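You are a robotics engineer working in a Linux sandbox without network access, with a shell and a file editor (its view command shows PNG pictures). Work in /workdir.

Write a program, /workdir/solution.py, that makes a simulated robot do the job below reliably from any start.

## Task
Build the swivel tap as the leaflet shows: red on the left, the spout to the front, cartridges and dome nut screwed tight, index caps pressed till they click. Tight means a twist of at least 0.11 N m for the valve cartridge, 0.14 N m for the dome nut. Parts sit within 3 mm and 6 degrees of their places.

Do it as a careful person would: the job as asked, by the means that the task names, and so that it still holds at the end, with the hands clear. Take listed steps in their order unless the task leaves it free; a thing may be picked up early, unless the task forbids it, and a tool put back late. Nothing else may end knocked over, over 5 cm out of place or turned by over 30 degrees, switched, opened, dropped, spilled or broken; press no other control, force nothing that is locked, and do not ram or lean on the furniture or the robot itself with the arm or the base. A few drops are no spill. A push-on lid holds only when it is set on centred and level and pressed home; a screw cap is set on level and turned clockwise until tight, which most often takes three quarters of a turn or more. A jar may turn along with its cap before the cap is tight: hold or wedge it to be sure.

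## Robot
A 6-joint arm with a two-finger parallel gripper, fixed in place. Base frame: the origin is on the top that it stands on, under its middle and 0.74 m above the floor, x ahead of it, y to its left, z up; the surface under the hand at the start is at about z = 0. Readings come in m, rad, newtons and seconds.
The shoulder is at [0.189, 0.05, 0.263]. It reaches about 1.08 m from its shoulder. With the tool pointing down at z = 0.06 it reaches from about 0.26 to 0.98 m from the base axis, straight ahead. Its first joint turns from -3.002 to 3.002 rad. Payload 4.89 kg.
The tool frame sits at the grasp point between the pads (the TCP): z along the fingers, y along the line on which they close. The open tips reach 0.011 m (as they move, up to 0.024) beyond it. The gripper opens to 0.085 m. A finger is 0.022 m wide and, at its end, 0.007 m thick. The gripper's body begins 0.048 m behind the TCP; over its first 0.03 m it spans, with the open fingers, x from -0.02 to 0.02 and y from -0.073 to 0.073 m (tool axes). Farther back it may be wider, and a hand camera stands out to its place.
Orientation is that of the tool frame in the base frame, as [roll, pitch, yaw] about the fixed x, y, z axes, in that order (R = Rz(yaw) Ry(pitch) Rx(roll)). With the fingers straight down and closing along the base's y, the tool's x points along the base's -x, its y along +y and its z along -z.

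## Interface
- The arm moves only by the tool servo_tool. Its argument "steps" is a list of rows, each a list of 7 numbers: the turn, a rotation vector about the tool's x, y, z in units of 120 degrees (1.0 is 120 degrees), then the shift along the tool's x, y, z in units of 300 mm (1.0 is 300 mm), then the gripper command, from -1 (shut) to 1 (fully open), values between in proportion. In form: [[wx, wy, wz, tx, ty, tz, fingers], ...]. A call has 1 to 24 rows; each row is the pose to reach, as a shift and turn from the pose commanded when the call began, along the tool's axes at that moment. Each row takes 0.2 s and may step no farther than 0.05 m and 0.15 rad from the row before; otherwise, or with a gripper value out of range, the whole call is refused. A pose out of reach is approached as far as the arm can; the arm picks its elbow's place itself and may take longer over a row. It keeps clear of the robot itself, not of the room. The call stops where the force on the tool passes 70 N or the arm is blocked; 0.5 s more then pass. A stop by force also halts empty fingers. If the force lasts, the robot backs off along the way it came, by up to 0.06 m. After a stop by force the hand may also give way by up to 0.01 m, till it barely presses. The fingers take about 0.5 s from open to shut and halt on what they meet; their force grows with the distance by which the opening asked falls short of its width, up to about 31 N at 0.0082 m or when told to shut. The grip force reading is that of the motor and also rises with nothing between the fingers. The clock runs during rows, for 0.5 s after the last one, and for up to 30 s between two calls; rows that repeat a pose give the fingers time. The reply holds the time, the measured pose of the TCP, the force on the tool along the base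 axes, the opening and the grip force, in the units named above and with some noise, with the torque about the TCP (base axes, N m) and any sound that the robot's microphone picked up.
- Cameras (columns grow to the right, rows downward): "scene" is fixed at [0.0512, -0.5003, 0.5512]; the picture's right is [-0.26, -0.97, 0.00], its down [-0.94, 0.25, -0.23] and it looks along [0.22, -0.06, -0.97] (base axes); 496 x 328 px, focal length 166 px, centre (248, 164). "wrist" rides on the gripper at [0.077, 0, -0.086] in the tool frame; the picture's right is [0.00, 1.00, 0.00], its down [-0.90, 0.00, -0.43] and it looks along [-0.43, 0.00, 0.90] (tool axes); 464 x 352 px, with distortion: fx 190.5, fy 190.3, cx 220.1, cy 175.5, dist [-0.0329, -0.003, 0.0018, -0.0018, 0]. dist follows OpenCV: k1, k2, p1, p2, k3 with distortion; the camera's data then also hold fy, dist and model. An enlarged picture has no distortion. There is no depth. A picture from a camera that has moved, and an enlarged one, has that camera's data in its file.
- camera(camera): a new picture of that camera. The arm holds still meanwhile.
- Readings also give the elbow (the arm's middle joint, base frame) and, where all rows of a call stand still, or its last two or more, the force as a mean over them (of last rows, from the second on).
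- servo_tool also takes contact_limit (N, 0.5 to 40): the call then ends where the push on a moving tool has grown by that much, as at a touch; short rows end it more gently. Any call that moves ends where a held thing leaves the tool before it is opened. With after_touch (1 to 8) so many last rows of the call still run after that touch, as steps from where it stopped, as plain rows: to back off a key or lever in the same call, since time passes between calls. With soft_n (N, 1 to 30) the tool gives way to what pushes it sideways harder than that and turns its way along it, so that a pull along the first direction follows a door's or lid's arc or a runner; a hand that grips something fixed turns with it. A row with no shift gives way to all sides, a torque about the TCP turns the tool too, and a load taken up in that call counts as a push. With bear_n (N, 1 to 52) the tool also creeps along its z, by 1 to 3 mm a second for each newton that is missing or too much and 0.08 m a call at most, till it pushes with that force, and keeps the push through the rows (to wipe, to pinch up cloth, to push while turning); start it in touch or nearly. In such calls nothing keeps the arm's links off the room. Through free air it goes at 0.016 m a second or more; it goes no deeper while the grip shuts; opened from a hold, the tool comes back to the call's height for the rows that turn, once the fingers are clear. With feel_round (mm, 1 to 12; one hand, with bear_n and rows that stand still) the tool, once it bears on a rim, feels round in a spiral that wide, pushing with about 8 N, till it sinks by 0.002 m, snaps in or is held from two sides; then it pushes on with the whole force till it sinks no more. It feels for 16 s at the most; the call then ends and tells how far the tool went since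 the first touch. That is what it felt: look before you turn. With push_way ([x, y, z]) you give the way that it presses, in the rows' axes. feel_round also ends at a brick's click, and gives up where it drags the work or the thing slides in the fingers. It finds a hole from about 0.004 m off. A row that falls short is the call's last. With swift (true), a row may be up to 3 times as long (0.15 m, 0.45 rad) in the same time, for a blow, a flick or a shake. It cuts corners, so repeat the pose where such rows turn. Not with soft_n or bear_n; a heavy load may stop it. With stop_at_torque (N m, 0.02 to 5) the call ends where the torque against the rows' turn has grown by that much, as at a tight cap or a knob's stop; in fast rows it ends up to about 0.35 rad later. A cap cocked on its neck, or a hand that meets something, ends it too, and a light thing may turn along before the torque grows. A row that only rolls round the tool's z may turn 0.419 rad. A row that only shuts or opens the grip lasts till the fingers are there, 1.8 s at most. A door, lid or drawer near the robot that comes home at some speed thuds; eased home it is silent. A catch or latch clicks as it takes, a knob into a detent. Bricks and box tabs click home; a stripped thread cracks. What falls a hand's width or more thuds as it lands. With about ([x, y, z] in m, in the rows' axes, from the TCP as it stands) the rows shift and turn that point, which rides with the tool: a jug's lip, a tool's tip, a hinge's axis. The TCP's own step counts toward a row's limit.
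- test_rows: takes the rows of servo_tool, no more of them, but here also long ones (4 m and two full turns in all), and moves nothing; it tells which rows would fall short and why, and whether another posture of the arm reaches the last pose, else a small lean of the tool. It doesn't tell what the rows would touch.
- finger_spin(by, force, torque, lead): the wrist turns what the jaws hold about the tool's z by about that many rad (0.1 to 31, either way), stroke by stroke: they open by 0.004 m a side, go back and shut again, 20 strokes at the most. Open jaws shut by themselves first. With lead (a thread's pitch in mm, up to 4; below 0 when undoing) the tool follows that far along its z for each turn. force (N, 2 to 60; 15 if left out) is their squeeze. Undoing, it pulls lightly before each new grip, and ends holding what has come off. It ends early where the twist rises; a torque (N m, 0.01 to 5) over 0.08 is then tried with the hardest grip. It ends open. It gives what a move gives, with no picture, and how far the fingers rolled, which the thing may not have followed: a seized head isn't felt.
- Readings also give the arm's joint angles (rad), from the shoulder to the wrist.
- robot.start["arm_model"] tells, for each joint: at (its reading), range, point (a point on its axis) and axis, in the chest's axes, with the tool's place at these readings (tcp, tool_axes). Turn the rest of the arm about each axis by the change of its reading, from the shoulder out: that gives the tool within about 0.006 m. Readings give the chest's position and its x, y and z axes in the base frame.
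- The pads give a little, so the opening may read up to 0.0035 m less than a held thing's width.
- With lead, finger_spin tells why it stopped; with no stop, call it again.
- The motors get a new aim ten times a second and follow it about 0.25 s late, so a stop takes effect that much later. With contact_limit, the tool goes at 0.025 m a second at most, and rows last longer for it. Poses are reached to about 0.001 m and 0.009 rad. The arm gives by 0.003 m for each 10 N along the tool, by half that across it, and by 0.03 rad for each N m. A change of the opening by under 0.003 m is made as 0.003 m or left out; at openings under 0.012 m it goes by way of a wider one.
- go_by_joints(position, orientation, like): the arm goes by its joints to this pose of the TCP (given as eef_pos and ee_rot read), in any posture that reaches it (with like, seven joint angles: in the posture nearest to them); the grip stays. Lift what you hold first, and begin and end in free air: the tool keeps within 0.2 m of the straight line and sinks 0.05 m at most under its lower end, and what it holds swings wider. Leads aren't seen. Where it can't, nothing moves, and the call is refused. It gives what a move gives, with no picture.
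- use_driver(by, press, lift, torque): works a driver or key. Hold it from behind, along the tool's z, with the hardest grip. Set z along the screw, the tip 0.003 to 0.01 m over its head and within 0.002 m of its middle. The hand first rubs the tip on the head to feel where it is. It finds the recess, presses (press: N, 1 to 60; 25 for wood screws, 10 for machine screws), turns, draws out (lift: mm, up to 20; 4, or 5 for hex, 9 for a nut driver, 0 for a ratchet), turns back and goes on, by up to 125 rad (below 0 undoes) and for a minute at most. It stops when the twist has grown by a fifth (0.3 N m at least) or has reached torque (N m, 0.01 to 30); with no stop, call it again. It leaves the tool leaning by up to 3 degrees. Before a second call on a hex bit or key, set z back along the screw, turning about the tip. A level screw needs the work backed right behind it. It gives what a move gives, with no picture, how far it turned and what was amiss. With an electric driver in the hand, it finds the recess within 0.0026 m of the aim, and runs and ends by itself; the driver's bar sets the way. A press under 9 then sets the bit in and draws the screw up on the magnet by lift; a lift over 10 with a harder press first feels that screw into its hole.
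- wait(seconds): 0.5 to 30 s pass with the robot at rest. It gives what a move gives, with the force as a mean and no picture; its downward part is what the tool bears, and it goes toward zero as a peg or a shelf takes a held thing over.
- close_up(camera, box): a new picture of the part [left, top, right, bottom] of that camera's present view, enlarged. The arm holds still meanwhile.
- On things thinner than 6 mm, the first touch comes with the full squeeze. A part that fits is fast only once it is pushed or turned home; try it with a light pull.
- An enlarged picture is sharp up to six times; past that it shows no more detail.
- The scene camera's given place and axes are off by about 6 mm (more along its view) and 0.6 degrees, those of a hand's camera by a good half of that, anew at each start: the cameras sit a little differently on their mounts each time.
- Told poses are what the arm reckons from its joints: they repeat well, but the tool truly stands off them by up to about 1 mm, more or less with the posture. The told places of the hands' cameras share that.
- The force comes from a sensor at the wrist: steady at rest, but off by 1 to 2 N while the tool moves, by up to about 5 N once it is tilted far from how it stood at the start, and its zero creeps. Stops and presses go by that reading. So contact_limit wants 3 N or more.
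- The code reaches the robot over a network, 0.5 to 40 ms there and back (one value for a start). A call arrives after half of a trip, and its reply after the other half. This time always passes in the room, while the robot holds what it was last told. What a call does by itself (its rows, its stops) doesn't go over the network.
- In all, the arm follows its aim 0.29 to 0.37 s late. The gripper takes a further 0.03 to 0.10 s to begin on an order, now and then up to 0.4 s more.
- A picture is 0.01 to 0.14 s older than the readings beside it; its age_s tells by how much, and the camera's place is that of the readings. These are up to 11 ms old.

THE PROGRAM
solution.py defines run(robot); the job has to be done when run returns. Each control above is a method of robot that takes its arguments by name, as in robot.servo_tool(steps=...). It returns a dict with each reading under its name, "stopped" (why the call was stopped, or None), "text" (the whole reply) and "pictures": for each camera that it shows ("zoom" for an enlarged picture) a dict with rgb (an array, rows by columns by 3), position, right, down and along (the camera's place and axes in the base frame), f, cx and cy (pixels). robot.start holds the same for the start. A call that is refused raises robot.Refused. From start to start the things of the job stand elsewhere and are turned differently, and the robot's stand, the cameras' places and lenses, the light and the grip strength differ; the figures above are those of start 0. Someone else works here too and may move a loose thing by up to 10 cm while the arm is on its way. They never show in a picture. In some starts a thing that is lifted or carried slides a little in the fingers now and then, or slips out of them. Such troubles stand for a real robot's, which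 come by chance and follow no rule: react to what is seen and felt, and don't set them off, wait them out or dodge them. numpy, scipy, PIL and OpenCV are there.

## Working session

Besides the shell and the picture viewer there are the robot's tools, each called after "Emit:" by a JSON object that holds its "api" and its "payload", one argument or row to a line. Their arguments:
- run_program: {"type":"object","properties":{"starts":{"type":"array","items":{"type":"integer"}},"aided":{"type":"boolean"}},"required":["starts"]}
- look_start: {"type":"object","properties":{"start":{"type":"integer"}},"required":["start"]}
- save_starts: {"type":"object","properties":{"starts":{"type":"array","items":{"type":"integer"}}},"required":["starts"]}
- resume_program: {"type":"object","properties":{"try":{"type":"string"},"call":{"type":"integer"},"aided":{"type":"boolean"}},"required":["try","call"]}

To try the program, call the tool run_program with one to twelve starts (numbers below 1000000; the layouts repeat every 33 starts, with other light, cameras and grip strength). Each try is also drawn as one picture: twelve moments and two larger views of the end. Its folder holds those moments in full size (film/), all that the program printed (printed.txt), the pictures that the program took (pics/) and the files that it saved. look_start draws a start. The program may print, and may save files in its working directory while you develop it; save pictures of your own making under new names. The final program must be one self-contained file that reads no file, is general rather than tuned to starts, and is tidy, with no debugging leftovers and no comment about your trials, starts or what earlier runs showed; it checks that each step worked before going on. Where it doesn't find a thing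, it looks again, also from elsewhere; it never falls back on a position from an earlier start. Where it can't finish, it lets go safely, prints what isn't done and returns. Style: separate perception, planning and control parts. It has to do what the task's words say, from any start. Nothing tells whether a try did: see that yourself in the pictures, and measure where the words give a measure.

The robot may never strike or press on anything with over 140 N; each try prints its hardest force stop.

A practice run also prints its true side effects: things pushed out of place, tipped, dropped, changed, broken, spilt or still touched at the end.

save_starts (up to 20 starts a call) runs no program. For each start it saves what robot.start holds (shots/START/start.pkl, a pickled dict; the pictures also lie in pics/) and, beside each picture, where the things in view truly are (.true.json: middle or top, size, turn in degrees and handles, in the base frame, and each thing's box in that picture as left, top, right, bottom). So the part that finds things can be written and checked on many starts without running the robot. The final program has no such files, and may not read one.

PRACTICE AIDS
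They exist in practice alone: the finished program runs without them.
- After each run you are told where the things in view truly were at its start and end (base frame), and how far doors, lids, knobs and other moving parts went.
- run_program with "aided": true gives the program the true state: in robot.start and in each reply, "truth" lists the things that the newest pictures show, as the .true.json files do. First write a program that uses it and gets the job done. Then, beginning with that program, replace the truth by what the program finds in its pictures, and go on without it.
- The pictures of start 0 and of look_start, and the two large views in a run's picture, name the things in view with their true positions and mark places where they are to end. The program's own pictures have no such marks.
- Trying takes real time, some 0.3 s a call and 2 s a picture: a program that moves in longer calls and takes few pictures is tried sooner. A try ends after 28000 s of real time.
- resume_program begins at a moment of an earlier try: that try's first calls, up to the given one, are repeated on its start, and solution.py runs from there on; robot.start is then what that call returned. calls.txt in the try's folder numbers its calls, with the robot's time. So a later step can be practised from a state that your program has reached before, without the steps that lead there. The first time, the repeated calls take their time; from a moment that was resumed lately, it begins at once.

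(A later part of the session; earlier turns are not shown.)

```bash
cd /workdir; cat dev/src/30_plan.py dev/src/32_choose.py
```

```text
# ======================================================================================
# Planning
# ======================================================================================

def tool_axes(yaw, tilt=0.0):
    """Fingers down with the camera's side towards yaw; a tilt swings the fingers to that side."""
    return turn(yaw * UP) @ np.diag([1.0, -1.0, -1.0]) @ turn([0.0, tilt, 0.0])


class Kinematics:
    """What the arm can reach with its elbow up, and paths that keep the wrist off its stop."""

    SPIN_LIMIT = 2.9
    ELBOW_BACK = 0.14    # how far the elbow may lean behind the shoulder, where a wall may stand

    def __init__(self, start):
        model = start['arm_model']
        points = np.array(model['point']) + start['chest position']
        across = np.array(model['axis'][1])

        def length(a, b):
            return np.linalg.norm(np.cross(points[b] - points[a], across))

        self.shoulder = point(points[0], points[1][2])
        self.upper_arm, self.forearm = length(1, 3), length(3, 4)
        self.wrist_link = abs((points[6] - points[5]) @ model['axis'][5])
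        self.side_offset = (points[5] - points[0]) @ across
        self.hand_length = np.linalg.norm(np.cross(np.array(model['tcp']) - model['point'][5], model['axis'][5]))

    def _wrist(self, p, along):
        """Where the forearm ends, from the shoulder, and the way from there to the hand."""
        wrist = p - self.hand_length * along - self.shoulder
        radius = max(np.hypot(wrist[0], wrist[1]), self.side_offset)
        swing = bearing(wrist) - np.arcsin(self.side_offset / radius)
        across = heading(swing + np.pi / 2)
        outward = unit(np.cross(along, across))
        end = wrist - self.wrist_link * outward
        return np.array([end @ heading(swing), end[2]]), outward

    def spin(self, pose):
        """The angle of the last joint."""
        _, outward = self._wrist(pose.p, pose.R[:, 2])
        return np.arctan2(outward @ pose.R[:, 1], -outward @ pose.R[:, 0])

    def with_spin(self, p, along, spin):
        _, outward = self._wrist(p, along)
        x = turn(spin * along) @ -outward
        return Pose(p, np.stack([x, np.cross(along, x), along], 1))

    def slack(self, pose):
        """How far inside the arm's reach a pose lies; below zero when it is out of reach."""
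        end, _ = self._wrist(pose.p, pose.R[:, 2])
        if abs(self.spin(pose)) > self.SPIN_LIMIT:
            return -1.0
        span = np.linalg.norm(end)
        cosine = (self.upper_arm ** 2 + span ** 2 - self.forearm ** 2) / (2 * self.upper_arm * span)
        elbow = self.upper_arm * np.cos(bearing(end) + np.arccos(np.clip(cosine, -1, 1)))
        return min(self.upper_arm + self.forearm - 0.008 - span, end[0] - 0.135, elbow + self.ELBOW_BACK)

    def raised(self, pose, height):
        """The pose straight above this one that comes nearest to a height within the arm's reach."""
        higher = (pose.at_height(z) for z in np.arange(height, pose.p[2], -0.01))
        return next((other for other in higher if self.slack(other) > 0.004), pose)

    def path(self, start, goal, count=40):
        """Poses along the straight way, bent outward where that would pass close to the shoulder."""
        spins = self.spin(start), self.spin(goal)
        nearest = min(gap(start.p, self.shoulder), gap(goal.p, self.shoulder), 0.38)
        poses = []
        for s in np.linspace(0, 1, count):
            p = start.p + s * (goal.p - start.p)
            out = point(p - self.shoulder, 0)
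            p = p + unit(out) * max(0.0, nearest - np.linalg.norm(out))
            along = unit((1 - s) * start.R[:, 2] + s * goal.R[:, 2])
            poses.append(self.with_spin(p, along, (1 - s) * spins[0] + s * spins[1]))
        return poses


def hand_blocks(opening):
    """The fingers and the palm as blocks of eight corners, in the tool frame."""
    pad, tip = opening / 2, tip_reach(opening)
    knuckle = 0.064 + 0.11 * opening

    def block(half_x, *outline):
        return np.array([(x, y, z) for x in (-half_x, half_x) for y, z in outline])

    finger = [
        block(0.011, (pad, tip), (pad + 0.007, tip), (pad, tip - 0.04), (pad + 0.007, tip - 0.04)),
        block(0.009, (pad + 0.007, tip - 0.006), (pad + 0.0135, tip - 0.006),
              (pad + 0.007, tip - 0.04), (pad + 0.0135, tip - 0.04)),
        block(0.019, (pad, tip - 0.038), (pad + 0.016, tip - 0.038), (0.004, -0.075), (0.022, -0.075)),
        block(0.014, (pad + 0.014, tip - 0.039), (pad + 0.033, tip - 0.039), (0.035, -0.085), (knuckle, -0.085)),
    ]
    palm = block(0.02, (-0.018, -0.048), (0.018, -0.048), (-0.04, -0.085), (0.04, -0.085))
    return finger + [corners * (1, -1, 1) for corners in finger] + [palm]


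@lru_cache
def hand_points(opening):
    """Points spread over the hand, its camera and the wrist, in the tool frame."""
    def box(xs, ys, zs):
        return np.array([(x, y, z) for x in xs for z in zs for y in ys])

    blocks = hand_blocks(opening) + [box((0.058, 0.102), (-0.017, 0.017), (-0.076, -0.118)),
                                     box((-0.058, -0.03), (-0.019, 0.019), (-0.082, -0.13))]
    points = []
    for corners in blocks:
        cube = corners.reshape(2, 2, 2, 3)
        for axis in range(3):
            span = np.linalg.norm(np.diff(cube, axis=axis), axis=-1).max()
            shares = np.linspace(0, 1, int(span / (0.012 if axis == 1 else 0.009)) + 2)
            cube = np.moveaxis(np.tensordot(np.stack([1 - shares, shares], 1), cube, (1, axis)), 0, axis)
        points.append(cube.reshape(-1, 3))
    points += [circle(16) * 0.04 - z * UP for z in np.arange(0.088, 0.3, 0.03)]
    return np.concatenate(points)


class Obstacles:
    """Upright posts (place, radius, top) and blocks (frame, half sizes, top) on the ground."""

    def __init__(self, posts, blocks, ground):
        self.places, self.radii, self.tops = (np.array(column) for column in zip(*posts))
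        self.blocks, self.ground = blocks, ground

    def clearance(self, points, headroom=1.5 * MM):
        """The least level distance from the points to what they don't pass over with this headroom."""
        least = 0.1 if self.ground is None else min(0.1, self.ground.clearance(points, headroom))
        low = points[points[:, 2] - headroom < self.tops.max()]
        if len(low) == 0:
            return least
        near = np.linalg.norm(self.places[:, :2] - low[:, :2].mean(0), axis=1) < 0.25
        beside = np.linalg.norm(low[:, None, :2] - self.places[near, :2], axis=-1) - self.radii[near]
        least = beside[low[:, 2:] - headroom < self.tops[near]].min(initial=least)
        for frame, half, top in self.blocks:
            over = np.abs(frame.to_local(low[low[:, 2] - headroom < top])[:, :2]) - half
            least = (np.linalg.norm(np.maximum(over, 0), axis=1) + np.minimum(over.max(1), 0)).min(initial=least)
        return least


class Bench:
    """What is known of the work: the body, the stand, the loose parts and what is built."""

    def __init__(self, body):
        self.body, self.stand, self.ground = body, None, None
        self.loose, self.built = [], []

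    def seated(self, kind, station):
        """A part as it is when it is home, with its x axis to the front."""
        return Part(kind, self.body.carry(Pose(point((STATION[station], 0), kind.seat), turn(-np.pi / 2 * UP))))

    def finished(self):
        return [self.seated(*step) for step in STEPS]

    def on_axis(self, place):
        """The fittings and built parts that stand at a place, as (radius, top)."""
        return [(radius, top) for foot, radius, top in self._posts(self.built) if gap(foot, place) < 6 * MM]

    def _posts(self, parts):
        return ([post for part in parts for post in part.posts()]
                + [(self.body.to_base([STATION[name], 0, 0]), *size) for name, size in FITTINGS.items()])

    def obstacles(self, parts=None, apart_from=None):
        """The body, the stand and the parts (all, unless some are given).

        With apart_from, a part, that part is left out, and so is all that stands on its axis.
        """
        parts = self.loose + self.built if parts is None else parts
        posts = self._posts(part for part in parts if part is not apart_from)
        blocks = [(self.body, BOARD_HALF, BOARD_TOP), (self.body, DECK_HALF, DECK_TOP), (self.body, BAR_HALF, BAR_TOP)]
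        if self.stand is not None:
            posts.append((self.stand.to_base([STAND_PLACES['peg'], 0, 0]), PEG_RADIUS, PEG_TOP))
            blocks.append((self.stand, STAND_HALF, STAND_TOP))
        if apart_from is not None:
            posts = [post for post in posts if gap(post[0], apart_from.frame.p) > 6 * MM]
        return Obstacles(posts, blocks, self.ground)


class Grip(NamedTuple):
    """A way to hold a part."""
    hold: Pose        # the tool's pose in the part's frame
    width: float
    opening: float    # of the fingers as they come and go
    use: str          # 'fit' it to the tap, 'stand' it on the table first, or only 'shift' it as it lies


class Option(NamedTuple):
    """A pose to travel to, and what is planned from there."""
    cost: float
    above: Pose
    target: Pose = None
    grip: Grip = None
    sequel: 'Option' = None    # what has to be within reach afterwards


def hold_at(width, tips, yaw, tilt):
    """The tool's pose round an upright axis, with the lowest corner of the fingertips at `tips`."""
    R = tool_axes(yaw, tilt)
    crossing = -np.sign(tilt) * np.interp(abs(tilt), np.radians([0, 20, 45]), [0, 7.5 * MM, 10 * MM])
    height = tips + (11 * MM - abs(crossing)) * abs(np.sin(tilt))
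    return Pose(height * UP - R @ (crossing, 0, tip_reach(width)), R)


class Planner:
    """Ranks viewpoints, grips, ways to fit or set down a part, and routes between them."""

    YAWS = np.radians(np.arange(0, 360, 15))
    TILTS = np.radians([10, 20, 30, 45, 55, -10, -20, -30, -45, -55])
    LINE_OF_SIGHT = unit(np.array([-0.14, 0.0, 1.0]))    # the middle of what the fingers leave free
    OVER_LOOSE, OVER_TAP = 0.095, 0.152                  # heights that clear any loose part, and the tap

    def __init__(self, kinematics, bench):
        self.kinematics, self.bench = kinematics, bench

    def _strain(self, now, *poses):
        """A cost for poses at the edge of the reach or far from the present one; None beyond it."""
        slack = min(self.kinematics.slack(pose) for pose in poses)
        if slack < 4 * MM:
            return None
        spin = self.kinematics.spin(poses[0])
        return (0.5 * ramp(slack, 0.04, 0.0) + 0.3 * ramp(abs(spin), 2.3, 2.9)
                + 0.03 * abs(spin - self.kinematics.spin(now)))

    @staticmethod
    def _ranked(options):
        return sorted(options, key=lambda option: option.cost)

    @staticmethod
    def _lifted(pose, points, height):
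        """The pose straight above this one at which the lowest of these points has that height."""
        return pose.shifted((height - pose.to_base(points)[:, 2].min()) * UP)

    def viewpoints(self, now, place, distance):
        """Poses that show a place from about straight above."""
        options = []
        for tilt, yaw in product(np.radians([8, 0, 18, -10, 28, -20, 40, -32]), self.YAWS):
            R = tool_axes(yaw, tilt)
            pose = Pose(place - R @ (CAMERA_MOUNT.p + distance * self.LINE_OF_SIGHT), R)
            strain = self._strain(now, pose)
            if strain is not None:
                options.append(Option(strain + 2 * abs(tilt - np.radians(8)) + 0.4 * gap(pose.p, now.p), pose))
        return self._ranked(options)

    def _holds(self, part):
        """The ways to hold a part, as (hold, width, use, cost)."""
        kind = part.kind
        yaws = (-np.pi / 2, np.pi / 2) if kind is SPOUT or part.lies else self.YAWS
        for tilt, yaw in product((0.0, *self.TILTS), yaws):
            hold = hold_at(kind.width, kind.tips, yaw, tilt)
            if tilt == 0 and (kind is not SPOUT or self._can_fit_spout(hold)):
                yield hold, kind.width, 'fit', 0.0
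            else:
                yield hold, kind.width, 'stand', 1.5 + 2 * abs(tilt) + 0.2 * (tilt < 0)
        if kind is SPOUT and part.lies:
            before, place, after = part.frame.to_base(TUBE[2:5])
            site = part.frame.inverse().carry(level_frame(place, bearing(after - before)))
            for tilt, yaw in product((0.0, *self.TILTS), (0.0, np.pi)):
                hold = site.carry(hold_at(2 * TUBE_RADIUS, 2 * MM, yaw, tilt))
                yield hold, 2 * TUBE_RADIUS, 'shift', 6 + 2 * abs(tilt)

    def _can_fit_spout(self, hold):
        return self.kinematics.slack(self.bench.seated(SPOUT, 'middle').frame.carry(hold)) > 0.01

    def _free_grips(self, now, part, obstacles, uses):
        """The grips for these uses that are in reach and leave the hand clear."""
        for hold, width, use, cost in self._holds(part):
            pose = part.frame.carry(hold)
            if use not in uses or pose.R[2, 2] > -0.55 or abs(pose.R[2, 1]) > 0.25:
                continue
            above = self._lifted(pose, hand_points(width), self.OVER_LOOSE)
            above = above.at_height(max(above.p[2], pose.p[2] + part.kind.height - part.kind.tips + 0.015))
            strain = self._strain(now, pose, above)
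            if strain is None or pose.to_base(hand_points(width))[:, 2].min() < 0.5 * MM:
                continue
            for spare, extra_cost in ((14 * MM, 0.0), (7 * MM, 0.5)):
                clearance = obstacles.clearance(pose.to_base(hand_points(width + spare)))
                if clearance > 2 * MM:
                    yield Option(cost + strain + extra_cost + 0.8 * ramp(clearance, 15 * MM, 0.0),
                                 above, pose, Grip(hold, width, width + spare, use))
                    break

    def grips(self, now, part):
        return self._ranked(self._free_grips(now, part, self.bench.obstacles(apart_from=part),
                                             ('fit', 'stand', 'shift')))

    def _well_placed(self, now, part, others):
        """Whether a part can be gripped for fitting, with room to spare, among these others."""
        grips = self._free_grips(now, part, self.bench.obstacles(others), ('fit',))
        return any(option.grip.opening > option.grip.width + 0.01 for option in grips)

    def hemmed_in(self, now, coming):
        """The loose parts that can't be gripped well any more once another part is on the tap."""
        built = self.bench.built
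        return [part for part in self.bench.loose if part.kind is not coming.kind
                and not self._well_placed(now, part, built + [coming]) and self._well_placed(now, part, built)]

    def crowding(self, now, part):
        """The nearest neighbour that could be moved away, if a part has no grip at all."""
        if self.grips(now, part):
            return None
        others = sorted((other for other in self.bench.loose if other is not part),
                        key=lambda other: min(gap(place, part.frame.p) for place, _, _ in other.posts()))
        return next((other for other in others[:3] if self.grips(now, other)), None)

    def fittings(self, now, seated, grip):
        """The ways to bring a held part over its station."""
        obstacles = self.bench.obstacles(apart_from=seated)
        options = []
        for yaw in (0.0,) if seated.kind is SPOUT else self.YAWS:
            frame = Pose(seated.frame.p, turn(yaw * UP) @ seated.frame.R)
            pose, above = frame.carry(grip.hold), frame.at_height(self.OVER_TAP).carry(grip.hold)
            strain = self._strain(now, pose, above)
            clearance = obstacles.clearance(pose.to_base(hand_points(grip.width + 10 * MM)))
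            if strain is not None and clearance > 0:
                options.append(Option(strain + 0.2 * abs(self.kinematics.spin(pose))
                                      + ramp(clearance, 15 * MM, 0.0), above, pose))
        return self._ranked(options)

    def straddles(self, now, spout):
        """The ways to bring the fingers down to both sides of the spout's tube."""
        options = []
        for yaw in (0.0, np.pi):
            hold = hold_at(2 * TUBE_RADIUS, TUBE[6, 2] - TUBE_RADIUS, yaw, 0.0).shifted(point(TUBE[6], 0))
            pose = spout.frame.carry(hold)
            above = pose.shifted(0.055 * UP)
            strain = self._strain(now, pose, above)
            if strain is not None:
                options.append(Option(strain, above, pose, Grip(hold, 2 * TUBE_RADIUS + 2 * MM, 0.04, 'shift')))
        return self._ranked(options)

    def set_downs(self, now, part, grip):
        """The ways to set a held part down where it can be gripped better, the nearest first."""
        kind, bench = part.kind, self.bench
        if grip.use == 'shift':
            resting, next_use = part.frame, 'stand'
        else:
            dip = NOSE_DIP if kind is SPOUT else 0.0
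            resting, next_use = Pose(kind.radius * np.sin(dip) * UP, turn([0, dip, 0])), 'fit'
        obstacles = bench.obstacles([other for other in bench.loose if other is not part] + bench.finished())
        spots = Grid(bench.body, (0.4, 0.26), 0.025).floor.reshape(-1, 3)
        spots = [spot for spot in spots[bench.ground.room(spots) > 0.1]
                 if gap(spot, part.frame.p) > 0.04
                 and self.kinematics.slack(self.kinematics.with_spin(point(spot, 0.1), -UP, 0.0)) > 0.09
                 and obstacles.clearance(spot + circle(12) * kind.radius) > 0.045]
        for spot in sorted(spots, key=lambda spot: gap(spot, now.p)):
            options = []
            for yaw in self.YAWS[::2]:
                placed = Part(kind, Pose(point(spot, resting.p[2]), turn(yaw * UP) @ resting.R))
                pose = placed.frame.carry(grip.hold)
                outline = np.concatenate([placed.surface(), pose.to_base(hand_points(grip.opening))])
                above = pose.shifted(self.OVER_LOOSE * UP)
                strain = self._strain(now, pose, above)
                if (strain is None or outline[:, 2].min() < -3 * MM or obstacles.clearance(outline) < 0.015
                        or bench.ground.room(placed.surface()).min() < 0.03):
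                    continue
                sequel = next(self._free_grips(now, placed, obstacles, (next_use,)), None)
                if sequel is not None:
                    options.append(Option(strain, above, pose, sequel=sequel))
            yield from self._ranked(options)[:2]

    def routes(self, start, goal, points):
        """Lists of poses that take these points of the tool to a goal, over all that is in the way."""
        obstacles = self.bench.obstacles()
        floor = min(self.OVER_LOOSE, *(pose.to_base(points)[:, 2].min() for pose in (start, goal))) - 5 * MM

        def clear(a, b):
            for pose in self.kinematics.path(a, b, 16):
                swept = pose.to_base(points)
                if swept[:, 2].min() < floor or obstacles.clearance(swept, 0.012) < 0.012:
                    return False
            return True

        for by_the_tap in (False, True):
            for height in (0.0, 0.17, 0.2, 0.23, 0.27, 0.32, 0.37):
                legs = [self.kinematics.raised(pose, height) for pose in (start, goal)]
                if by_the_tap:
                    spin = np.mean([self.kinematics.spin(pose) for pose in legs])
                    legs.insert(1, self.over_tap(max(height, 0.25), spin))
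                if all(clear(a, b) for a, b in zip(legs, legs[1:])):
                    yield legs + [goal]
                    break

    def over_tap(self, height, spin=0.0):
        return self.kinematics.with_spin(point(self.bench.body.p, height), -UP, spin)
```

```bash
cd /workdir; cat dev/src/40_control.py; cat dev/trace.py; cat dev/build.sh; cat tmp/sm.sh tmp/lk.py tmp/t32.py tmp/rp.py
```

```text
# ======================================================================================
# Control
# ======================================================================================

class Trouble(Exception):
    """A step did not go as planned."""


class Arm:
    """Moves the tool by poses in the base frame, and keeps track of the pose last commanded."""

    ROW_SHIFT, ROW_TURN, MAX_ROWS = 0.045, 0.115, 24

    def __init__(self, robot):
        self.robot = robot
        self.kinematics = Kinematics(robot.start)
        self.clicks = 0
        self._read(robot.start)
        self.aim = self.pose
        self.asked_opening = min(self.opening, FULL_OPENING)

    def _read(self, reply):
        self.clicks += any(line.startswith('heard') and ('snap' in line or 'click' in line)
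                           for line in reply.get('text', '').splitlines())
        self.pose = Pose(np.array(reply['eef_pos']), Rotation.from_euler('xyz', reply['ee_rot']).as_matrix())
        self.opening = reply['opening']
        return reply.get('stopped')

    def _rows(self, poses):
        """The poses as rows; a turn goes on past half a circle the way it began."""
        rows, before = [], np.zeros(3)
        for pose in poses:
            rotation = turn_between(self.aim.R, pose.R)
            other_way = rotation * (1 - 2 * np.pi / max(np.linalg.norm(rotation), 1e-9))
            if rotation.any() and np.linalg.norm(other_way - before) < np.linalg.norm(rotation - before):
                rotation = other_way
            before = rotation
            rows.append([*rotation / np.radians(120), *self.aim.to_local(pose.p) / 0.3,
                         2 * self.asked_opening / FULL_OPENING - 1])
        return rows

    def _servo(self, poses, **options):
        """Goes through the poses, one row each; gives the reason of a stop, if there is one."""
        for first in range(0, len(poses), self.MAX_ROWS):
            batch = poses[first:first + self.MAX_ROWS]
            stopped = self._read(self.robot.servo_tool(steps=self._rows(batch), **options))
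            if stopped:
                return stopped
            self.aim = batch[-1]
        return None

    def _paced(self, path, pace):
        """Rows along a path that start and end gently."""
        steps = [max(np.linalg.norm(b.p - a.p) / self.ROW_SHIFT,
                     np.linalg.norm(turn_between(a.R, b.R)) / self.ROW_TURN) for a, b in zip(path, path[1:])]
        progress = np.concatenate([[0], np.cumsum(steps)]) / pace
        count = int(np.ceil(progress[-1] + 2 * min(1.0, progress[-1])))
        speeds = np.minimum(1.0, (np.minimum(np.arange(count), np.arange(count)[::-1]) + 1) / 3)
        rows = []
        for reached in np.cumsum(speeds) / max(speeds.sum(), 1e-9) * progress[-1]:
            position = np.interp(reached, progress, np.arange(len(path)))
            k = min(int(position), len(path) - 2)
            rows.append(between(path[k], path[k + 1], position - k))
        return rows

    def travel(self, *goals, pace=1.0):
        """Moves through free air, from goal to goal."""
        rows, start = [], self.aim
        for goal in goals:
            rows += self._paced(self.kinematics.path(start, goal), pace)
            start = goal
        stopped = self._servo(rows + [start])
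        if stopped or np.linalg.norm(self.pose.p - start.p) > 0.01:
            self.aim = self.pose
            raise Trouble(f'a free move ended early: {stopped}')
        self.aim = between(self.aim, self.pose, 0.6)

    def can_reach(self, *goals):
        """Whether the robot itself finds the way through these goals free."""
        poses, start = [], self.aim
        for goal in goals:
            poses += self.kinematics.path(start, goal, self.MAX_ROWS // len(goals) + 1)[1:]
            start = goal
        if min(map(self.kinematics.slack, poses)) < min(self.kinematics.slack(self.aim), 0) - 0.03:
            return False
        try:
            verdict = self.robot.test_rows(steps=self._rows(poses))
        except self.robot.Refused:
            return True
        return 'row' not in str(verdict.get('would fall short', ''))

    def settle_at(self, p, tolerance=0.35 * MM):
        """Nudges the tool until it reads this position; the joints move in small steps."""
        for _ in range(4):
            miss = p - self.pose.p
            if gap(p, self.pose.p) < tolerance and abs(miss[2]) < 1.0 * MM:
                return
            stopped = self._servo([self.aim.shifted(0.8 * miss)] * 2)
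            if stopped:
                self.aim = self.pose
                raise Trouble(f'a small move ended early: {stopped}')

    def probe(self, shift, limit, step):
        """Moves straight on until the push has grown by `limit`; tells whether it has."""
        start, count = self.aim, int(np.ceil(np.linalg.norm(shift) / step))
        poses = [start.shifted(shift * (k + 1) / count) for k in range(count)]
        stopped = self._servo(poses, contact_limit=limit)
        if stopped:
            way = unit(shift)
            self.aim = start.shifted(way * ((self.pose.p - start.p) @ way))
            if 'changed by as much as was asked' not in stopped:
                self.aim = self.pose
                raise Trouble(f'a guarded move ended early: {stopped}')
        return bool(stopped)

    def bear(self, force, **options):
        """Pushes along the tool with this force for a moment."""
        self._servo([self.aim] * 3, bear_n=force, **options)
        self.aim = self.pose

    def screw(self, pitch, twist):
        """Turns what is between the jaws clockwise for a while; tells whether it has got tight."""
        stopped = self._read(self.robot.finger_spin(by=14.0, force=20, torque=twist, lead=pitch))
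        self.aim, self.asked_opening = self.pose, self.opening
        if self.opening < 0.01:
            raise Trouble('it got lost while it was turned')
        return 'rose to the torque' in (stopped or '')

    def jump(self, goal):
        """Goes by the joints, where no straight way is free; tells whether it found a way."""
        try:
            self._read(self.robot.go_by_joints(position=goal.p.tolist(), like=list(self.robot.start['joint angles']),
                                               orientation=Rotation.from_matrix(goal.R).as_euler('xyz').tolist()))
        except self.robot.Refused:
            return False
        self.aim = self.pose
        return True

    def set_opening(self, opening):
        self.asked_opening = float(np.clip(opening, 0.0, FULL_OPENING))
        self._servo([self.aim])


def between(a, b, share):
    return Pose(a.p + share * (b.p - a.p), a.R @ turn(share * turn_between(a.R, b.R)))


class Camera:
    """Takes pictures, most of them with the wrist camera."""

    def __init__(self, robot, arm):
        self.robot, self.arm = robot, arm
        self.lens = robot.start['pictures']['wrist']
        self.mount = CAMERA_MOUNT

    def scene(self):
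        return View(self.robot.camera(camera='scene')['pictures']['scene'])

    def whole(self):
        return View(self.robot.camera(camera='wrist')['pictures']['wrist'], self.mount, hand_blocks(self.arm.opening))

    def close(self, place, radius, in_hand=False):
        """A view of the ball with this radius round a place, as far as the camera can see it."""
        tool = self.arm.pose
        local = Pose(tool.to_base(self.mount.p), tool.R @ self.mount.R).to_local(place)
        size = np.array(self.lens['rgb'].shape[1::-1])
        middle = local[:2] / local[2] * self.lens['f'] + (self.lens['cx'], self.lens['cy'])
        half = size * np.clip(self.lens['f'] * radius * np.linalg.norm(local) / local[2] ** 2 / size[1], 1 / 12, 0.5)
        middle = np.clip(middle, half, size - half)
        box = [int(round(value)) for value in (*(middle - half), *(middle + half))]
        picture = self.robot.close_up(camera='wrist', box=box)['pictures']['zoom']
        return View(picture, self.mount, None if in_hand else hand_blocks(self.arm.opening))




import pickle as _pk, time as _tm, traceback as _tb
_LOG=open('log.txt','w')
def _log(*a): print(*a,file=_LOG,flush=True)
def _f(x,k=1e3): return np.round(np.asarray(x,float)*k,1).tolist()
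class Rec:
    def __init__(s,r): s._r=r; s.pics=[]; s.start=r.start; s.Refused=r.Refused; s.truth=r.start.get('truth',[]); s.n=0; s.w=r.start['opening']; s.t=0; s.tag=[]
    def __getattr__(s,n):
        f=getattr(s._r,n)
        def g(**k):
            rep=f(**k); s.n+=1
            if 'truth' in rep and rep.get('pictures'): s.truth=rep['truth']
            if n=='test_rows':
                if 'row' in str(rep.get('would fall short','')): _log('      #%d refused'%s.n,str(rep['would fall short'])[:110])
            elif 'eef_pos' in rep:
                s.w=rep['opening']; s.t=rep['t']
                heard=[l for l in rep['text'].splitlines() if l.startswith(('heard','fingers rolled','the tool went'))]
                o={a:b for a,b in k.items() if a!='steps'}
                _log('      #%d %.0fs'%(s.n,rep['t']),n[:6],len(k.get('steps',[])),o or '',_f(rep['eef_pos']),'F',rep['force'],'w',_f(rep['opening']),rep['grip_force'],*heard,(rep['stopped'] or '')[:130].replace('the force on the tool changed by as much as was asked; the commanded pose now lies on the row\'s line, as far along as the tool got','touch')[:130])
            if n in('camera','close_up'):
                for c,p in rep.get('pictures',{}).items(): s.pics.append({**p,'rgb':cv2.imencode('.png',p['rgb'])[1],'tag':'/'.join(s.tag),'w':s.w,'n':s.n,'truth':rep.get('truth')})
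            return rep
        return g
def _d(a):
    if isinstance(a,Part): return f'<{a.kind.name} {_f(a.frame.p)} lean {np.degrees(lean(a.frame)):.1f} yaw {np.degrees(bearing(a.frame.R[:,0])):.1f} s {a.score:.2f}>'
    if isinstance(a,Kind): return a.name
    if isinstance(a,Grip): return f'<grip {a.use} {_f(a.opening)} tilt {np.degrees(np.arccos(np.clip(-a.hold.R[2,2],-1,1))):.0f}>'
    if isinstance(a,Option): return f'<opt {a.cost:.2f} {_f(a.above.p)} {_d(a.grip)}>'
    if isinstance(a,str): return a
    return ''
def _wrap(name):
    f=getattr(Job,name)
    def g(self,*a,**k):
        r=self.arm.robot; r.tag.append(name); t=_tm.process_time()
        if name not in('go','look_closely','look_in_hand'): _log('  '*len(r.tag)+name,*map(_d,a))
        try: out=f(self,*a,**k)
        except Trouble as e: _log('  '*len(r.tag)+'!! '+name,e); raise
        finally: r.tag.pop()
        if name in('go','look_closely'): _log('  '*len(r.tag)+'  '+name,'#%d'%r.n,*map(_d,a),'->',_d(out),'%.1fs'%(_tm.process_time()-t))
        if name=='look_closely' and r.truth:
            c=a[0].frame.to_base([0.0615,0,0.0305] if a[0].kind is SPOUT else [0,0,a[0].kind.height/2]); u=min(r.truth,key=lambda u:np.linalg.norm(u['centre']-c)); _log('          truth',u['name'],u['centre'],u['yaw'],u['tilt'])
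        if name=='survey':
            for p in self.bench.loose: _log('       ',_d(p))
        if name=='calibrate': _log('     mount',_f(self.camera.mount.p-CAMERA_MOUNT.p),'body',_f(self.bench.body.p),np.degrees(bearing(self.bench.body.R[:,0])))
        return out
    setattr(Job,name,g)
for _n in 'go_high take_again aim_spout swing_spout grasp look_in_hand build go withdraw find_tap calibrate survey look_closely make_room fetch pick set_down let_go recover line_up set_on fasten press_home check_seat'.split():
    if hasattr(Job,_n): _wrap(_n)
_locate=locate_held
def locate_held(view,part):
    o=_locate(view,part); d=(o.frame.p-part.frame.p)@view.tool.R
    _log('          held #%d'%_R[0].n,_d(part),'->',_d(o),'moved',_f(d),'SLID' if np.linalg.norm(d)>2*MM or o.score<0.85 else '')
    return o
_aim=find_tube
def find_tube(views,hub,*a):
    o=_aim(views,hub,*a)
    if a: _log('          spout',_d(o),[(u['yaw'],u['tilt']) for u in _R[0].truth if 'spout' in u['name']])
    return o
_ly=find_lying
def find_lying(*a,**k):
    o=_ly(*a,**k); _log('          lying',_d(o),'centre',_f(o.frame.to_base([0.0615,0,0.0305] if o.kind is SPOUT else [0,0,o.kind.height/2])),[(u['centre'],u['yaw'],u['tilt']) for u in _R[0].truth if o.kind.name.split()[-1] in u['name']]); return o
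_R=[]
def run(robot):
    robot=Rec(robot); _R[:]=[robot]; job=Job(robot)
    try: job.run()
    except Exception: _log(_tb.format_exc()); print(_tb.format_exc()[-600:])
    finally:
        b=job.bench.body
        _pk.dump(dict(pics=robot.pics,body=None if b is None else tuple(b),mount=tuple(job.camera.mount)),open('d.pkl','wb'))
        print('calls',robot.n,'t',robot.t,'cpu',round(_tm.process_time()))
#!/bin/bash
# usage: build.sh [tail.py]
cd /workdir/dev
cat src/[0-9]*.py > sol.py
if [ -n "$1" ]; then cat sol.py $1 > ../solution.py; else cp sol.py ../solution.py; fi
python3 -m py_compile ../solution.py && wc -l ../solution.py
#!/bin/bash
# summary of a batch: sm.sh 020
for d in $(ls -d /workdir/runs/$1_* | sort -V); do echo "== $(basename $d) $(tail -1 $d/printed.txt | cut -c1-80)"; grep -n '!! \|SLID\|Traceback\|Error\|swing_spout\|take_again\|feel_round' $d/log.txt | awk '{$1=$1};1' | awk -F'!! [a-z_]* ' '{ if (NF>1) { if ($2==last) next; last=$2 } else last=""; print}' | sed 's/held \(#[0-9]*\) <\([a-z ]*\)\[.*-> <.*lean/held \1 \2 lean/; s/yaw [-0-9.]* //' | cut -c1-150 | head -${2:-8}; done
from rp import *
import re,os,dataclasses
KINDS={k.name:k for k,_ in STEPS}
def looks_of(pattern,want):
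    for run in sorted(glob.glob('/workdir/runs/'+pattern)):
        run=os.path.basename(run)
        if not os.path.exists(f'/workdir/runs/{run}/d.pkl'): continue
        b,V=load(run)
        L=open(f'/workdir/runs/{run}/log.txt').read().split('\n')
        for i,l in enumerate(L):
            m=re.search(r'look_closely #(\d+) <(.*?) \[(.*?)\] lean (\S+) yaw (\S+) s \S+> +-> (?:<(.*?) \[(.*?)\] lean (\S+) yaw (\S+) s (\S+)>)?',l)
            if m and want(m[2],V[int(m[1])].tag):
                n=int(m[1]); v=V[n]; R=turn(np.radians(float(m[5]))*UP)
                if float(m[4])>5: R=R@turn([0,np.radians(float(m[4])),0])
                yield run,n,v,Part(KINDS[m[2]],Pose(np.array(eval(m[3]))*MM,R)),(None if m[7] is None else float(m[10])),b
from lk import *
b,V=load('020_start8')
for lo,hi in ((0,60),(258,278),(300,322),(329,352),(356,378),(400,425)):
    vs=[V[n] for n in V if lo<=n<=hi and V[n].tag.endswith('survey') and V[n].zoomed]
    if not vs: continue
    t=time.time(); s=find_lying(vs,Grid(b,(0.62,0.33),1.5*MM),SPOUT); t=time.time()-t
    tr=[(u['centre'],u['yaw'],u['tilt']) for v in vs for u in v.truth if 'spout' in u['name']][-1]
    v=best_views(vs,s.frame.to_base(TUBE),1); t2=time.time()
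    r=find_lying(v,Grid(level_frame(s.frame.p),(0.17,0.17),0.6*MM),SPOUT,like=s.frame); t2=time.time()-t2
    print(len(vs),round(s.score,2),s.frame.to_base([0.0615,0,0.0305]).round(4),round(r.score,2),r.frame.to_base([0.0615,0,0.0305]).round(4),np.degrees(bearing(r.frame.R[:,0])).round(1),tr,round(t,1),round(t2,1))
# false matches where nothing lies
for run in ('020_start0','020_start13','020_start19'):
    b,V=load(run); vs=[V[n] for n in V if n<110 and V[n].tag=='survey' and V[n].zoomed]
    g=Grid(b,(0.62,0.33),1.5*MM); F=find_parts(vs,g,b,[k for k,_ in STEPS])
    print(run,len(F),[round(find_lying(vs,g,k,F).score,2) for k in (SPOUT,CARTRIDGE['red'])],[round(find_lying(vs,g,k,[p for p in F if p.kind is not k]).score,2) for k in (SPOUT,CARTRIDGE['red'])])
res={}
for run,n,v,e,s,b in looks_of('0[12][890]_*',lambda name,tag:'check_seat' in tag):
    B=Bench(b); st=min(STATION,key=lambda k:gap(b.to_base([STATION[k],0,0]),e.frame.p)); B.built=[B.seated(*x) for x in STEPS[:STEPS.index((e.kind,st))]]
    v.covers=B.on_axis(e.frame.p); o=locate(v,e,5*MM,(0,5*MM,10*MM))
    res.setdefault(e.kind.name.replace('red ','').replace('blue ',''),[]).append([o.score,np.linalg.norm(o.frame.p-e.frame.p)/MM,np.degrees(lean(o.frame))])
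for k,o in res.items(): o=np.array(o); print(k,len(o),'score min/med',o[:,0].min().round(2),np.median(o[:,0]).round(2),'dist',np.sort(o[:,1])[-3:].round(1),'lean',np.sort(o[:,2])[-3:].round(1))
import sys,time,pickle,glob; sys.path[:0]=['/workdir/dev','/workdir/tmp']
from sol import *; from mont import mont
def u8(rgb): return np.clip(np.nan_to_num(rgb),0,255).astype(np.uint8)[:,:,::-1].copy()
def load(run):
    D=pickle.load(open(f'/workdir/runs/{run}/d.pkl','rb')); mount=Pose(*D['mount']); V={}
    for p in D['pics']:
        p['rgb']=cv2.imdecode(p['rgb'],1)
        v=View(p,mount,None if 'look_in_hand' in p['tag'] or 'line_up' in p['tag'] or p['tag']=='find_tap' else hand_blocks(p['w'])); v.tag=p['tag']; v.truth=p['truth']; v.zoomed='dist' not in p; v.w=p['w']; V[p['n']]=v
    return Pose(*D['body']),V
def draw(v,parts=(),label=''):
    im=u8(v.rgb)
    for q in parts:
        for r,h in q.kind.rims:
            for x,y in v.project(q.frame.to_base(circle(24)*r+h*UP)): cv2.circle(im,(int(x),int(y)),1,(0,255,0),-1)
    cv2.putText(im,label,(3,16),0,0.55,(0,255,255),1); return im
if __name__=='__main__':   # cols scale run:n,n,n ...
    ims=[]
    for a in sys.argv[3:]:
        run,ns=a.split(':'); b,V=load(run)
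        ims+=[draw(V[int(n)],(),f'{run} #{n}') for n in ns.split(',')]
    mont(ims,'/workdir/tmp/a.png',int(sys.argv[1]),float(sys.argv[2]))
```

```bash
cd /workdir; cat dev/src/50_job.py
```

```text
# ======================================================================================
# The job
# ======================================================================================

class Load(NamedTuple):
    """What is in the hand."""
    part: Part      # as it stood where it was picked up
    grip: Grip


class Job:
    """Looks, plans and moves, step by step, and checks each step before the next."""

    ATTEMPTS = 6
    LOOKOUTS = [(0.48, 0.0), (0.45, -0.17), (0.45, 0.15)]
    CALIBRATION_POSES = [(-2.4, 0, 0.26), (-2.0, -0.05, 0.18), (-0.8, 0.05, 0.18),
                         (0.4, 0, 0.26), (1.0, -0.05, 0.18), (2.4, 0.05, 0.18)]     # spin, x on the body, height
    NEAR_SURVEY = [(0, -0.11), (-0.3, -0.11), (-0.3, 0.11), (0, 0.11), (0.3, 0.11), (0.3, -0.11)]
    WIDE_SURVEY = [(0.48, -0.2), (0.16, -0.22), (-0.16, -0.22), (-0.48, -0.2),
                   (-0.48, 0.2), (-0.16, 0.17), (0.16, 0.17), (0.48, 0.2)]

    def __init__(self, robot):
        self.arm = Arm(robot)
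        self.camera = Camera(robot, self.arm)
        self.bench = Bench(None)
        self.planner = Planner(self.arm.kinematics, self.bench)
        self.load = None
        self.to_do = list(STEPS)
        self.surveys = 0
        self.reached_station = False    # whether the part of this step has been on its station

    def run(self):
        try:
            self.find_tap()
            self.calibrate()
            self.survey()
            while self.to_do:
                self.build(*self.to_do[0])
                self.to_do.pop(0)
        except Trouble as trouble:
            print(f'Stopped: {trouble}.')
        self.withdraw()
        for kind, station in self.to_do:
            print(f'Not done: {kind.name} at the {station} station.')

    def build(self, kind, station):
        """One step of the leaflet. After a trouble it looks anew and goes on from what it sees."""
        seated, self.reached_station = self.bench.seated(kind, station), False
        for attempt in range(self.ATTEMPTS):
            try:
                left = self.recover(seated) if attempt else None
                if left is None:
                    self.make_room(seated)
                    self.fetch(kind)
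                    self.set_on(seated)
                else:
                    self.take_again(left, seated)
                self.fasten(seated)
                self.check_seat(seated)
                if kind in (SPOUT, NUT):
                    self.aim_spout()
                self.bench.built.append(seated)
                return
            except Trouble as trouble:
                print(f'{kind.name}: {trouble}.')
        raise Trouble(f'the {kind.name} could not be fitted')

    def recover(self, seated):
        """Frees the hand and looks round; gives the part if it was left on its station."""
        self.let_go()
        if self.reached_station:
            self.go(self.planner.viewpoints(self.arm.aim, seated.top, 0.2))
            left = self.look_closely(seated, 6 * MM, np.array([0, 5, 10, 20, 30, 45]) * MM)
            if left.score > 0.6:
                return left
        self.reached_station = False
        self.survey()
        return None

    # ---- getting about ---------------------------------------------------------------

    def go(self, options):
        """Travels to the first of the options that the arm can reach, and gives it."""
        points = hand_points(self.arm.asked_opening if self.load is None else self.load.grip.width)[::3]
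        if self.load is not None:
            held = Part(self.load.part.kind, self.load.grip.hold.inverse())
            points = np.concatenate([points, held.surface()])
        refused = []
        for option in islice(options, 400):
            if any(gap(option.above.p, pose.p) < 0.05 and np.linalg.norm(turn_between(option.above.R, pose.R)) < 0.15
                   for pose in refused):
                continue
            onward = [] if option.target is None else [option.target]
            if option.sequel is not None:
                onward += [option.sequel.above, option.sequel.target]
            for route in self.planner.routes(self.arm.aim, option.above, points):
                if self.arm.can_reach(*route, *onward):
                    self.arm.travel(*route)
                    return option
            refused.append(option.above)
        raise Trouble('there is no way to get there')

    def go_high(self, place):
        """Travels to somewhere high over a place, before anything is known of the table."""
        kinematics = self.arm.kinematics
        goals = [kinematics.with_spin(point(place, height), -UP, spin) for height in (0.38, 0.32)
                 for spin in (kinematics.spin(self.arm.aim), 0.0, 1.5, -1.5)]
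        goals = [goal for goal in goals if kinematics.slack(goal) > 0]
        for goal in goals:
            if self.arm.can_reach(goal):
                self.arm.travel(goal)
                return
        if not any(self.arm.jump(goal) for goal in goals):
            raise Trouble('the arm finds no way over the table')

    def rise(self, height):
        """Takes the tool straight up to this height, or as near to it as the arm reaches."""
        goal = self.arm.kinematics.raised(self.arm.aim, height)
        if goal is not self.arm.aim:
            self.arm.travel(goal, pace=0.5)

    def withdraw(self):
        """Sets down what is held, and takes the hand away from the work."""
        try:
            self.let_go()
            if self.bench.body is not None:
                self.go(Option(0, self.planner.over_tap(height)) for height in (0.32, 0.26))
        except Trouble as trouble:
            print(f'While withdrawing: {trouble}.')

    # ---- looking ---------------------------------------------------------------------

    def look_at(self, place, distance, radius):
        self.go(self.planner.viewpoints(self.arm.aim, place, distance))
        return self.camera.close(place, radius)

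    def find_tap(self):
        """Finds the body from afar, then from straight above."""
        for lookout in (None, *self.LOOKOUTS):
            if lookout is not None:
                self.go_high(lookout)
            body, match = max((find_body(view) for view in (self.camera.scene(), self.camera.whole())),
                              key=lambda found: found[1])
            if match < 0.3:
                continue
            self.bench.body = body
            self.go_high(body.p)
            view = self.look_at(point(body.p, 0.05), 0.36, 0.15)
            self.bench.body, match = find_body(view)
            if match > 0.5 and dots_shown(view, self.bench.body) > 0.5:
                return
        self.bench.body = None
        raise Trouble('the body of the tap is not to be seen')

    def calibrate(self):
        """Measures the body's place and the camera's mount from views of the bare body."""
        body, views = self.bench.body, []
        for spin, x, z in self.CALIBRATION_POSES:
            pose = self.arm.kinematics.with_spin(body.to_base([x, -0.02, z]), -UP, spin)
            if self.arm.can_reach(pose):
                self.arm.travel(pose)
                views.append(self.camera.close(body.to_base([0, -0.02, 0.06]), 0.085))
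        for search in (12 * MM, 6 * MM, 3 * MM):
            sightings = [sighting for view in views for sighting in sight_marks(view, body, search)]
            if len(sightings) < 8:
                raise Trouble('the marks on the body do not show')
            self.camera.mount, body, error = solve_mount(sightings, body)
        if error > 0.8 * MM:
            raise Trouble('the views of the body do not agree')
        self.bench.body = body

    def survey(self):
        """Finds all loose parts anew, each time from slightly different places.

        If some are missing, it looks on from farther out.
        """
        bench, wanted = self.bench, [kind for kind, _ in self.to_do]
        offset = 0.04 * heading(2.4 * self.surveys) * (self.surveys > 0)
        self.surveys += 1
        close_views, whole_views = [], []
        for places in (self.NEAR_SURVEY, self.WIDE_SURVEY):
            for xy in places:
                try:
                    close_views.append(self.look_at(bench.body.to_base(point(xy, 0) + offset), 0.42, 0.2))
                except Trouble:
                    continue
                if bench.ground is None:
                    whole_views.append(self.camera.whole())
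            if not close_views:
                continue
            bench.ground = bench.ground or Ground(whole_views, bench.body)
            bench.loose = find_parts(close_views, Grid(bench.body, (0.62, 0.33), 1.5 * MM), bench.body, wanted)
            if len(bench.loose) == len(wanted):
                break
        bench.stand = find_stand(bench.loose) or bench.stand

    def view_of(self, part, margin, in_hand=False):
        middle = part.frame.to_base(np.mean([height for _, height in part.kind.rims]) * UP)
        return self.camera.close(middle, part.kind.radius + margin + 0.014, in_hand)

    def look_closely(self, part, search, shifts):
        """What shows of a part near where it should be."""
        view = self.view_of(part, search)
        view.covers = self.bench.on_axis(part.frame.p)
        return locate(view, part, search, shifts)

    def look_in_hand(self):
        """Measures how the held part sits in the fingers; tells whether it shows there."""
        self.check_load()
        seen = locate_held(self.view_of(self.held(), 6 * MM, in_hand=True), self.held())
        if seen.score > 0.7:
            self.load = Load(self.load.part, self.load.grip._replace(hold=seen.frame.inverse().carry(self.arm.pose)))
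        return seen.score > 0.7

    # ---- taking and setting down -----------------------------------------------------

    def make_room(self, seated):
        """Moves away the parts that would be hard to get at once this one is on the tap."""
        for part in self.planner.hemmed_in(self.arm.aim, seated):
            self.pick(part)
            self.set_down()

    def fetch(self, kind):
        """Takes a part of this kind in a grip that it can be fitted with."""
        def best_cost(part):
            return min((option.cost for option in self.planner.grips(self.arm.aim, part)), default=np.inf)

        for _ in range(5):
            parts = [part for part in self.bench.loose if part.kind is kind]
            if not parts:
                raise Trouble('it is nowhere to be seen')
            part = min(parts, key=best_cost)
            self.pick(self.planner.crowding(self.arm.aim, part) or part)
            if self.load.part is part and self.load.grip.use == 'fit':
                return
            self.set_down()
        raise Trouble('no good grip on it was found')

    def approach(self, part):
        """Brings the open hand over a part, which is looked at closely; gives the grip to take."""
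        if part.lies:
            self.measure_lying(part)
        for _ in range(3):
            grip = self.go(self.planner.grips(self.arm.aim, part)).grip
            self.arm.set_opening(grip.opening)
            if part.lies:
                break
            shifts = np.array(part.kind.rests) - part.frame.p[2]
            seen = self.look_closely(part, 8 * MM, [0.0, *shifts[(abs(shifts) > MM) & (abs(shifts) < 0.02)]])
            if seen.score < 0.55:
                raise Trouble(f'the {part.kind.name} is not where it was')
            moved, part.frame = np.linalg.norm(seen.frame.p - part.frame.p), seen.frame
            if moved < 4 * MM:
                break
        return grip

    def measure_lying(self, part):
        """Measures a part on its side from straight above, where its outline shows truly."""
        middle = part.frame.to_base(part.kind.height / 2 * UP)
        view = self.look_at(0.6 * middle + 0.4 * part.surface().mean(0), 0.3, 0.14)
        seen = find_lying([view], Grid(level_frame(middle), (0.17, 0.17), 0.6 * MM), part.kind, like=part.frame)
        if seen.score < 0.45:
            raise Trouble(f'the {part.kind.name} is not where it was')
        part.frame = seen.frame

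    def grasp(self, part):
        """Closes the fingers on a part; gives the height that the hand came from."""
        grip = self.approach(part)
        pose = part.frame.carry(grip.hold)
        above = pose.at_height(self.arm.aim.p[2])
        self.arm.travel(above)
        self.arm.settle_at(above.p)
        if self.arm.probe(pose.p - above.p + 0.01 * UP, 6, 8 * MM):
            raise Trouble(f'the hand met something on its way down to the {part.kind.name}')
        self.arm.settle_at(pose.p + 0.01 * UP)
        if self.arm.probe(-0.01 * UP, 6, 3 * MM) and self.arm.pose.p[2] > pose.p[2] + 3 * MM:
            raise Trouble(f'the hand met something beside the {part.kind.name}')
        self.arm.set_opening(0)
        if abs(self.arm.opening - grip.width) > 4.5 * MM:
            raise Trouble(f'the fingers did not close on the {part.kind.name} as they should')
        self.load = Load(part, grip)
        return above.p[2]

    def pick(self, part):
        height = self.grasp(part)
        self.bench.loose.remove(part)
        if self.arm.probe(0.04 * UP, 15, 8 * MM):
            raise Trouble(f'the {part.kind.name} does not come free')
        self.rise(height)
        self.check_load()

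    def check_load(self):
        if self.arm.opening < self.load.grip.width - 6 * MM:
            raise Trouble(f'the {self.load.part.kind.name} has slipped in the fingers')

    def held(self):
        """The held part where the grip has it."""
        return Part(self.load.part.kind, self.arm.pose.carry(self.load.grip.hold.inverse()))

    def set_down(self):
        """Stands the held part on a free spot of the table."""
        part, grip = self.load
        option = self.go(self.planner.set_downs(self.arm.aim, part, grip))
        if not self.arm.probe(option.target.p - option.above.p + 0.02 * UP, 5, 8 * MM):
            self.arm.probe(-0.048 * UP, 4, 2 * MM)
        self.arm.set_opening(grip.opening)
        self.bench.loose.append(Part(part.kind, option.target.carry(grip.hold.inverse())))
        self.load = None
        self.rise(option.above.p[2])

    def lift_off(self):
        """Draws the held part up till it is higher than the tap; tells whether it came free."""
        start = self.arm.aim
        goal = self.arm.kinematics.raised(start, start.p[2] + self.planner.OVER_TAP - self.held().frame.p[2])
        return goal is start or not self.arm.probe(goal.p - start.p, 20, 8 * MM)

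    def let_go(self):
        """Leaves the hand empty and clear of what it was working on."""
        if self.load is not None and self.arm.opening > 4 * MM:
            part, grip = self.load
            if self.arm.opening < grip.width - 6 * MM:    # it hangs by a thinner place, higher up
                slide = part.kind.height - part.kind.tips - 0.01
                self.load = Load(part, grip._replace(hold=grip.hold.shifted(slide * UP)))
            if self.lift_off():
                self.set_down()
        self.load = None
        self.arm.set_opening(self.arm.opening + 8 * MM)
        self.rise(min(self.arm.aim.p[2] + 0.1, 0.2))

    # ---- fitting ---------------------------------------------------------------------

    def line_up(self, seated):
        """Brings the held part, as the camera shows it, upright over its station."""
        for _ in range(3):
            if not self.look_in_hand():
                raise Trouble('it does not show in the hand')
            frame = self.held().frame
            miss = point(seated.frame.p - frame.p, 0)
            if lean(frame) > np.radians(15):
                raise Trouble('it has tipped in the fingers')
            if lean(frame) > np.radians(1.8):
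                upright = Pose(frame.p + miss, turn(np.cross(frame.R[:, 2], UP)) @ frame.R)
                self.arm.travel(upright.carry(self.load.grip.hold), pace=0.3)
            elif np.linalg.norm(miss) > 1.5 * MM:
                self.arm.settle_at(self.arm.pose.p + miss)
            else:
                return

    def set_on(self, seated):
        """Sets the held part on its station, as far down as it goes without fastening."""
        kind = seated.kind

        def above(height):
            return self.held().frame.p[2] - height

        self.go(self.planner.fittings(self.arm.aim, seated, self.load.grip))
        self.line_up(seated)
        self.reached_station, self.arm.clicks = True, 0
        self.arm.probe(-above(kind.entry + 4 * MM) * UP, 6, 6 * MM)
        self.arm.settle_at(self.arm.pose.p + point(seated.frame.p - self.held().frame.p, 0), 0.3 * MM)
        for limit, feel in ((6, False), (14, False), (12, True)):
            if feel:
                self.arm.bear(10, feel_round=4)
            self.arm.probe(-max(above(kind.set_on) + 2 * MM, MM) * UP, limit, 3 * MM)
            if above(kind.set_on) < 2.5 * MM or self.look_in_hand() and above(kind.set_on) < 2.5 * MM:
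                return
        raise Trouble('it does not go on')

    def take_again(self, left, seated):
        """Grips a part that was left on its station, and sets it on anew if it isn't well on."""
        self.grasp(left)
        well_on = (gap(left.frame.p, seated.frame.p) < 2 * MM and lean(left.frame) < np.radians(3)
                   and left.frame.p[2] < seated.kind.set_on + 2 * MM)
        if not well_on and self.lift_off():
            self.set_on(seated)

    def fasten(self, seated):
        """Screws the part tight or presses it home where it needs that, and takes the hand off."""
        kind, grip = seated.kind, self.load.grip
        self.load = None
        if kind in THREADS:
            slide = grip.hold.p[2] - hold_at(grip.width, kind.tips, 0.0, 0.0).p[2]
            if slide > 3 * MM:
                self.arm.set_opening(grip.width + 10 * MM)
                self.arm.probe(-slide * UP, 6, 3 * MM)
            if not any(self.arm.screw(*THREADS[kind]) for _ in range(5)):
                raise Trouble('it does not get tight')
        self.arm.set_opening(grip.width + 10 * MM)
        self.rise(max(self.arm.aim.p[2] + 0.03, 0.17))
        if kind in CAP.values():
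            self.press_home(seated)

    def press_home(self, seated):
        """Presses a cap with the shut fingers, harder and harder, until it has clicked."""
        self.arm.set_opening(0)
        contact = seated.top + tip_reach(0) * UP
        self.arm.travel(Pose(contact + 8 * MM * UP, self.arm.aim.R))
        for limit in (20, 38):
            self.arm.probe((contact[2] - 0.02 - self.arm.pose.p[2]) * UP, limit, 2 * MM)
            if self.arm.clicks:
                break
        else:
            self.arm.bear(50)
        self.rise(contact[2] + 0.035)
        self.arm.set_opening(0.04)
        if not self.arm.clicks:
            raise Trouble('it did not click')

    def check_seat(self, seated):
        """Looks whether a part sits in its place; in doubt, also from straight above."""
        for second_look in (False, True):
            if second_look:
                self.go(self.planner.viewpoints(self.arm.aim, seated.top, 0.2))
            seen = self.look_closely(seated, 5 * MM, (0.0, 5 * MM, 10 * MM))
            if (seen.score > 0.45 and np.linalg.norm(seen.frame.p - seated.frame.p) < 2.5 * MM
                    and lean(seen.frame) < np.radians(5)):
                return
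        raise Trouble('it does not sit in its place')

    def aim_spout(self):
        """Looks where the spout points, and swings it to the front if it is off."""
        seated = self.bench.seated(SPOUT, 'middle')
        for _ in range(3):
            view = self.look_at(seated.frame.to_base(TUBE[4]), 0.28, 0.11)
            seen = find_tube([view], seated, bearing(seated.frame.R[:, 0]) + np.radians(np.arange(-45, 46, 3)))
            error = turn_between(seated.frame.R, seen.frame.R)[2]
            if abs(error) < np.radians(3):
                return
            self.swing_spout(seen, -error)
        raise Trouble('the spout does not point to the front')

    def swing_spout(self, spout, angle):
        """Turns the spout on its post, with its tube loosely between the fingers."""
        option = self.go(self.planner.straddles(self.arm.aim, spout))
        self.arm.set_opening(option.grip.opening)
        if self.arm.probe(option.target.p - option.above.p, 6, 6 * MM):
            raise Trouble('the hand met something beside the spout')
        self.arm.set_opening(option.grip.width)
        self.arm.travel(*(Pose(spout.frame.p, turn(share * angle * UP) @ spout.frame.R).carry(option.grip.hold)
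                          for share in (1 / 3, 2 / 3, 1)), pace=0.2)
        self.arm.set_opening(option.grip.opening)
        self.rise(option.above.p[2])


def run(robot):
    Job(robot).run()
```

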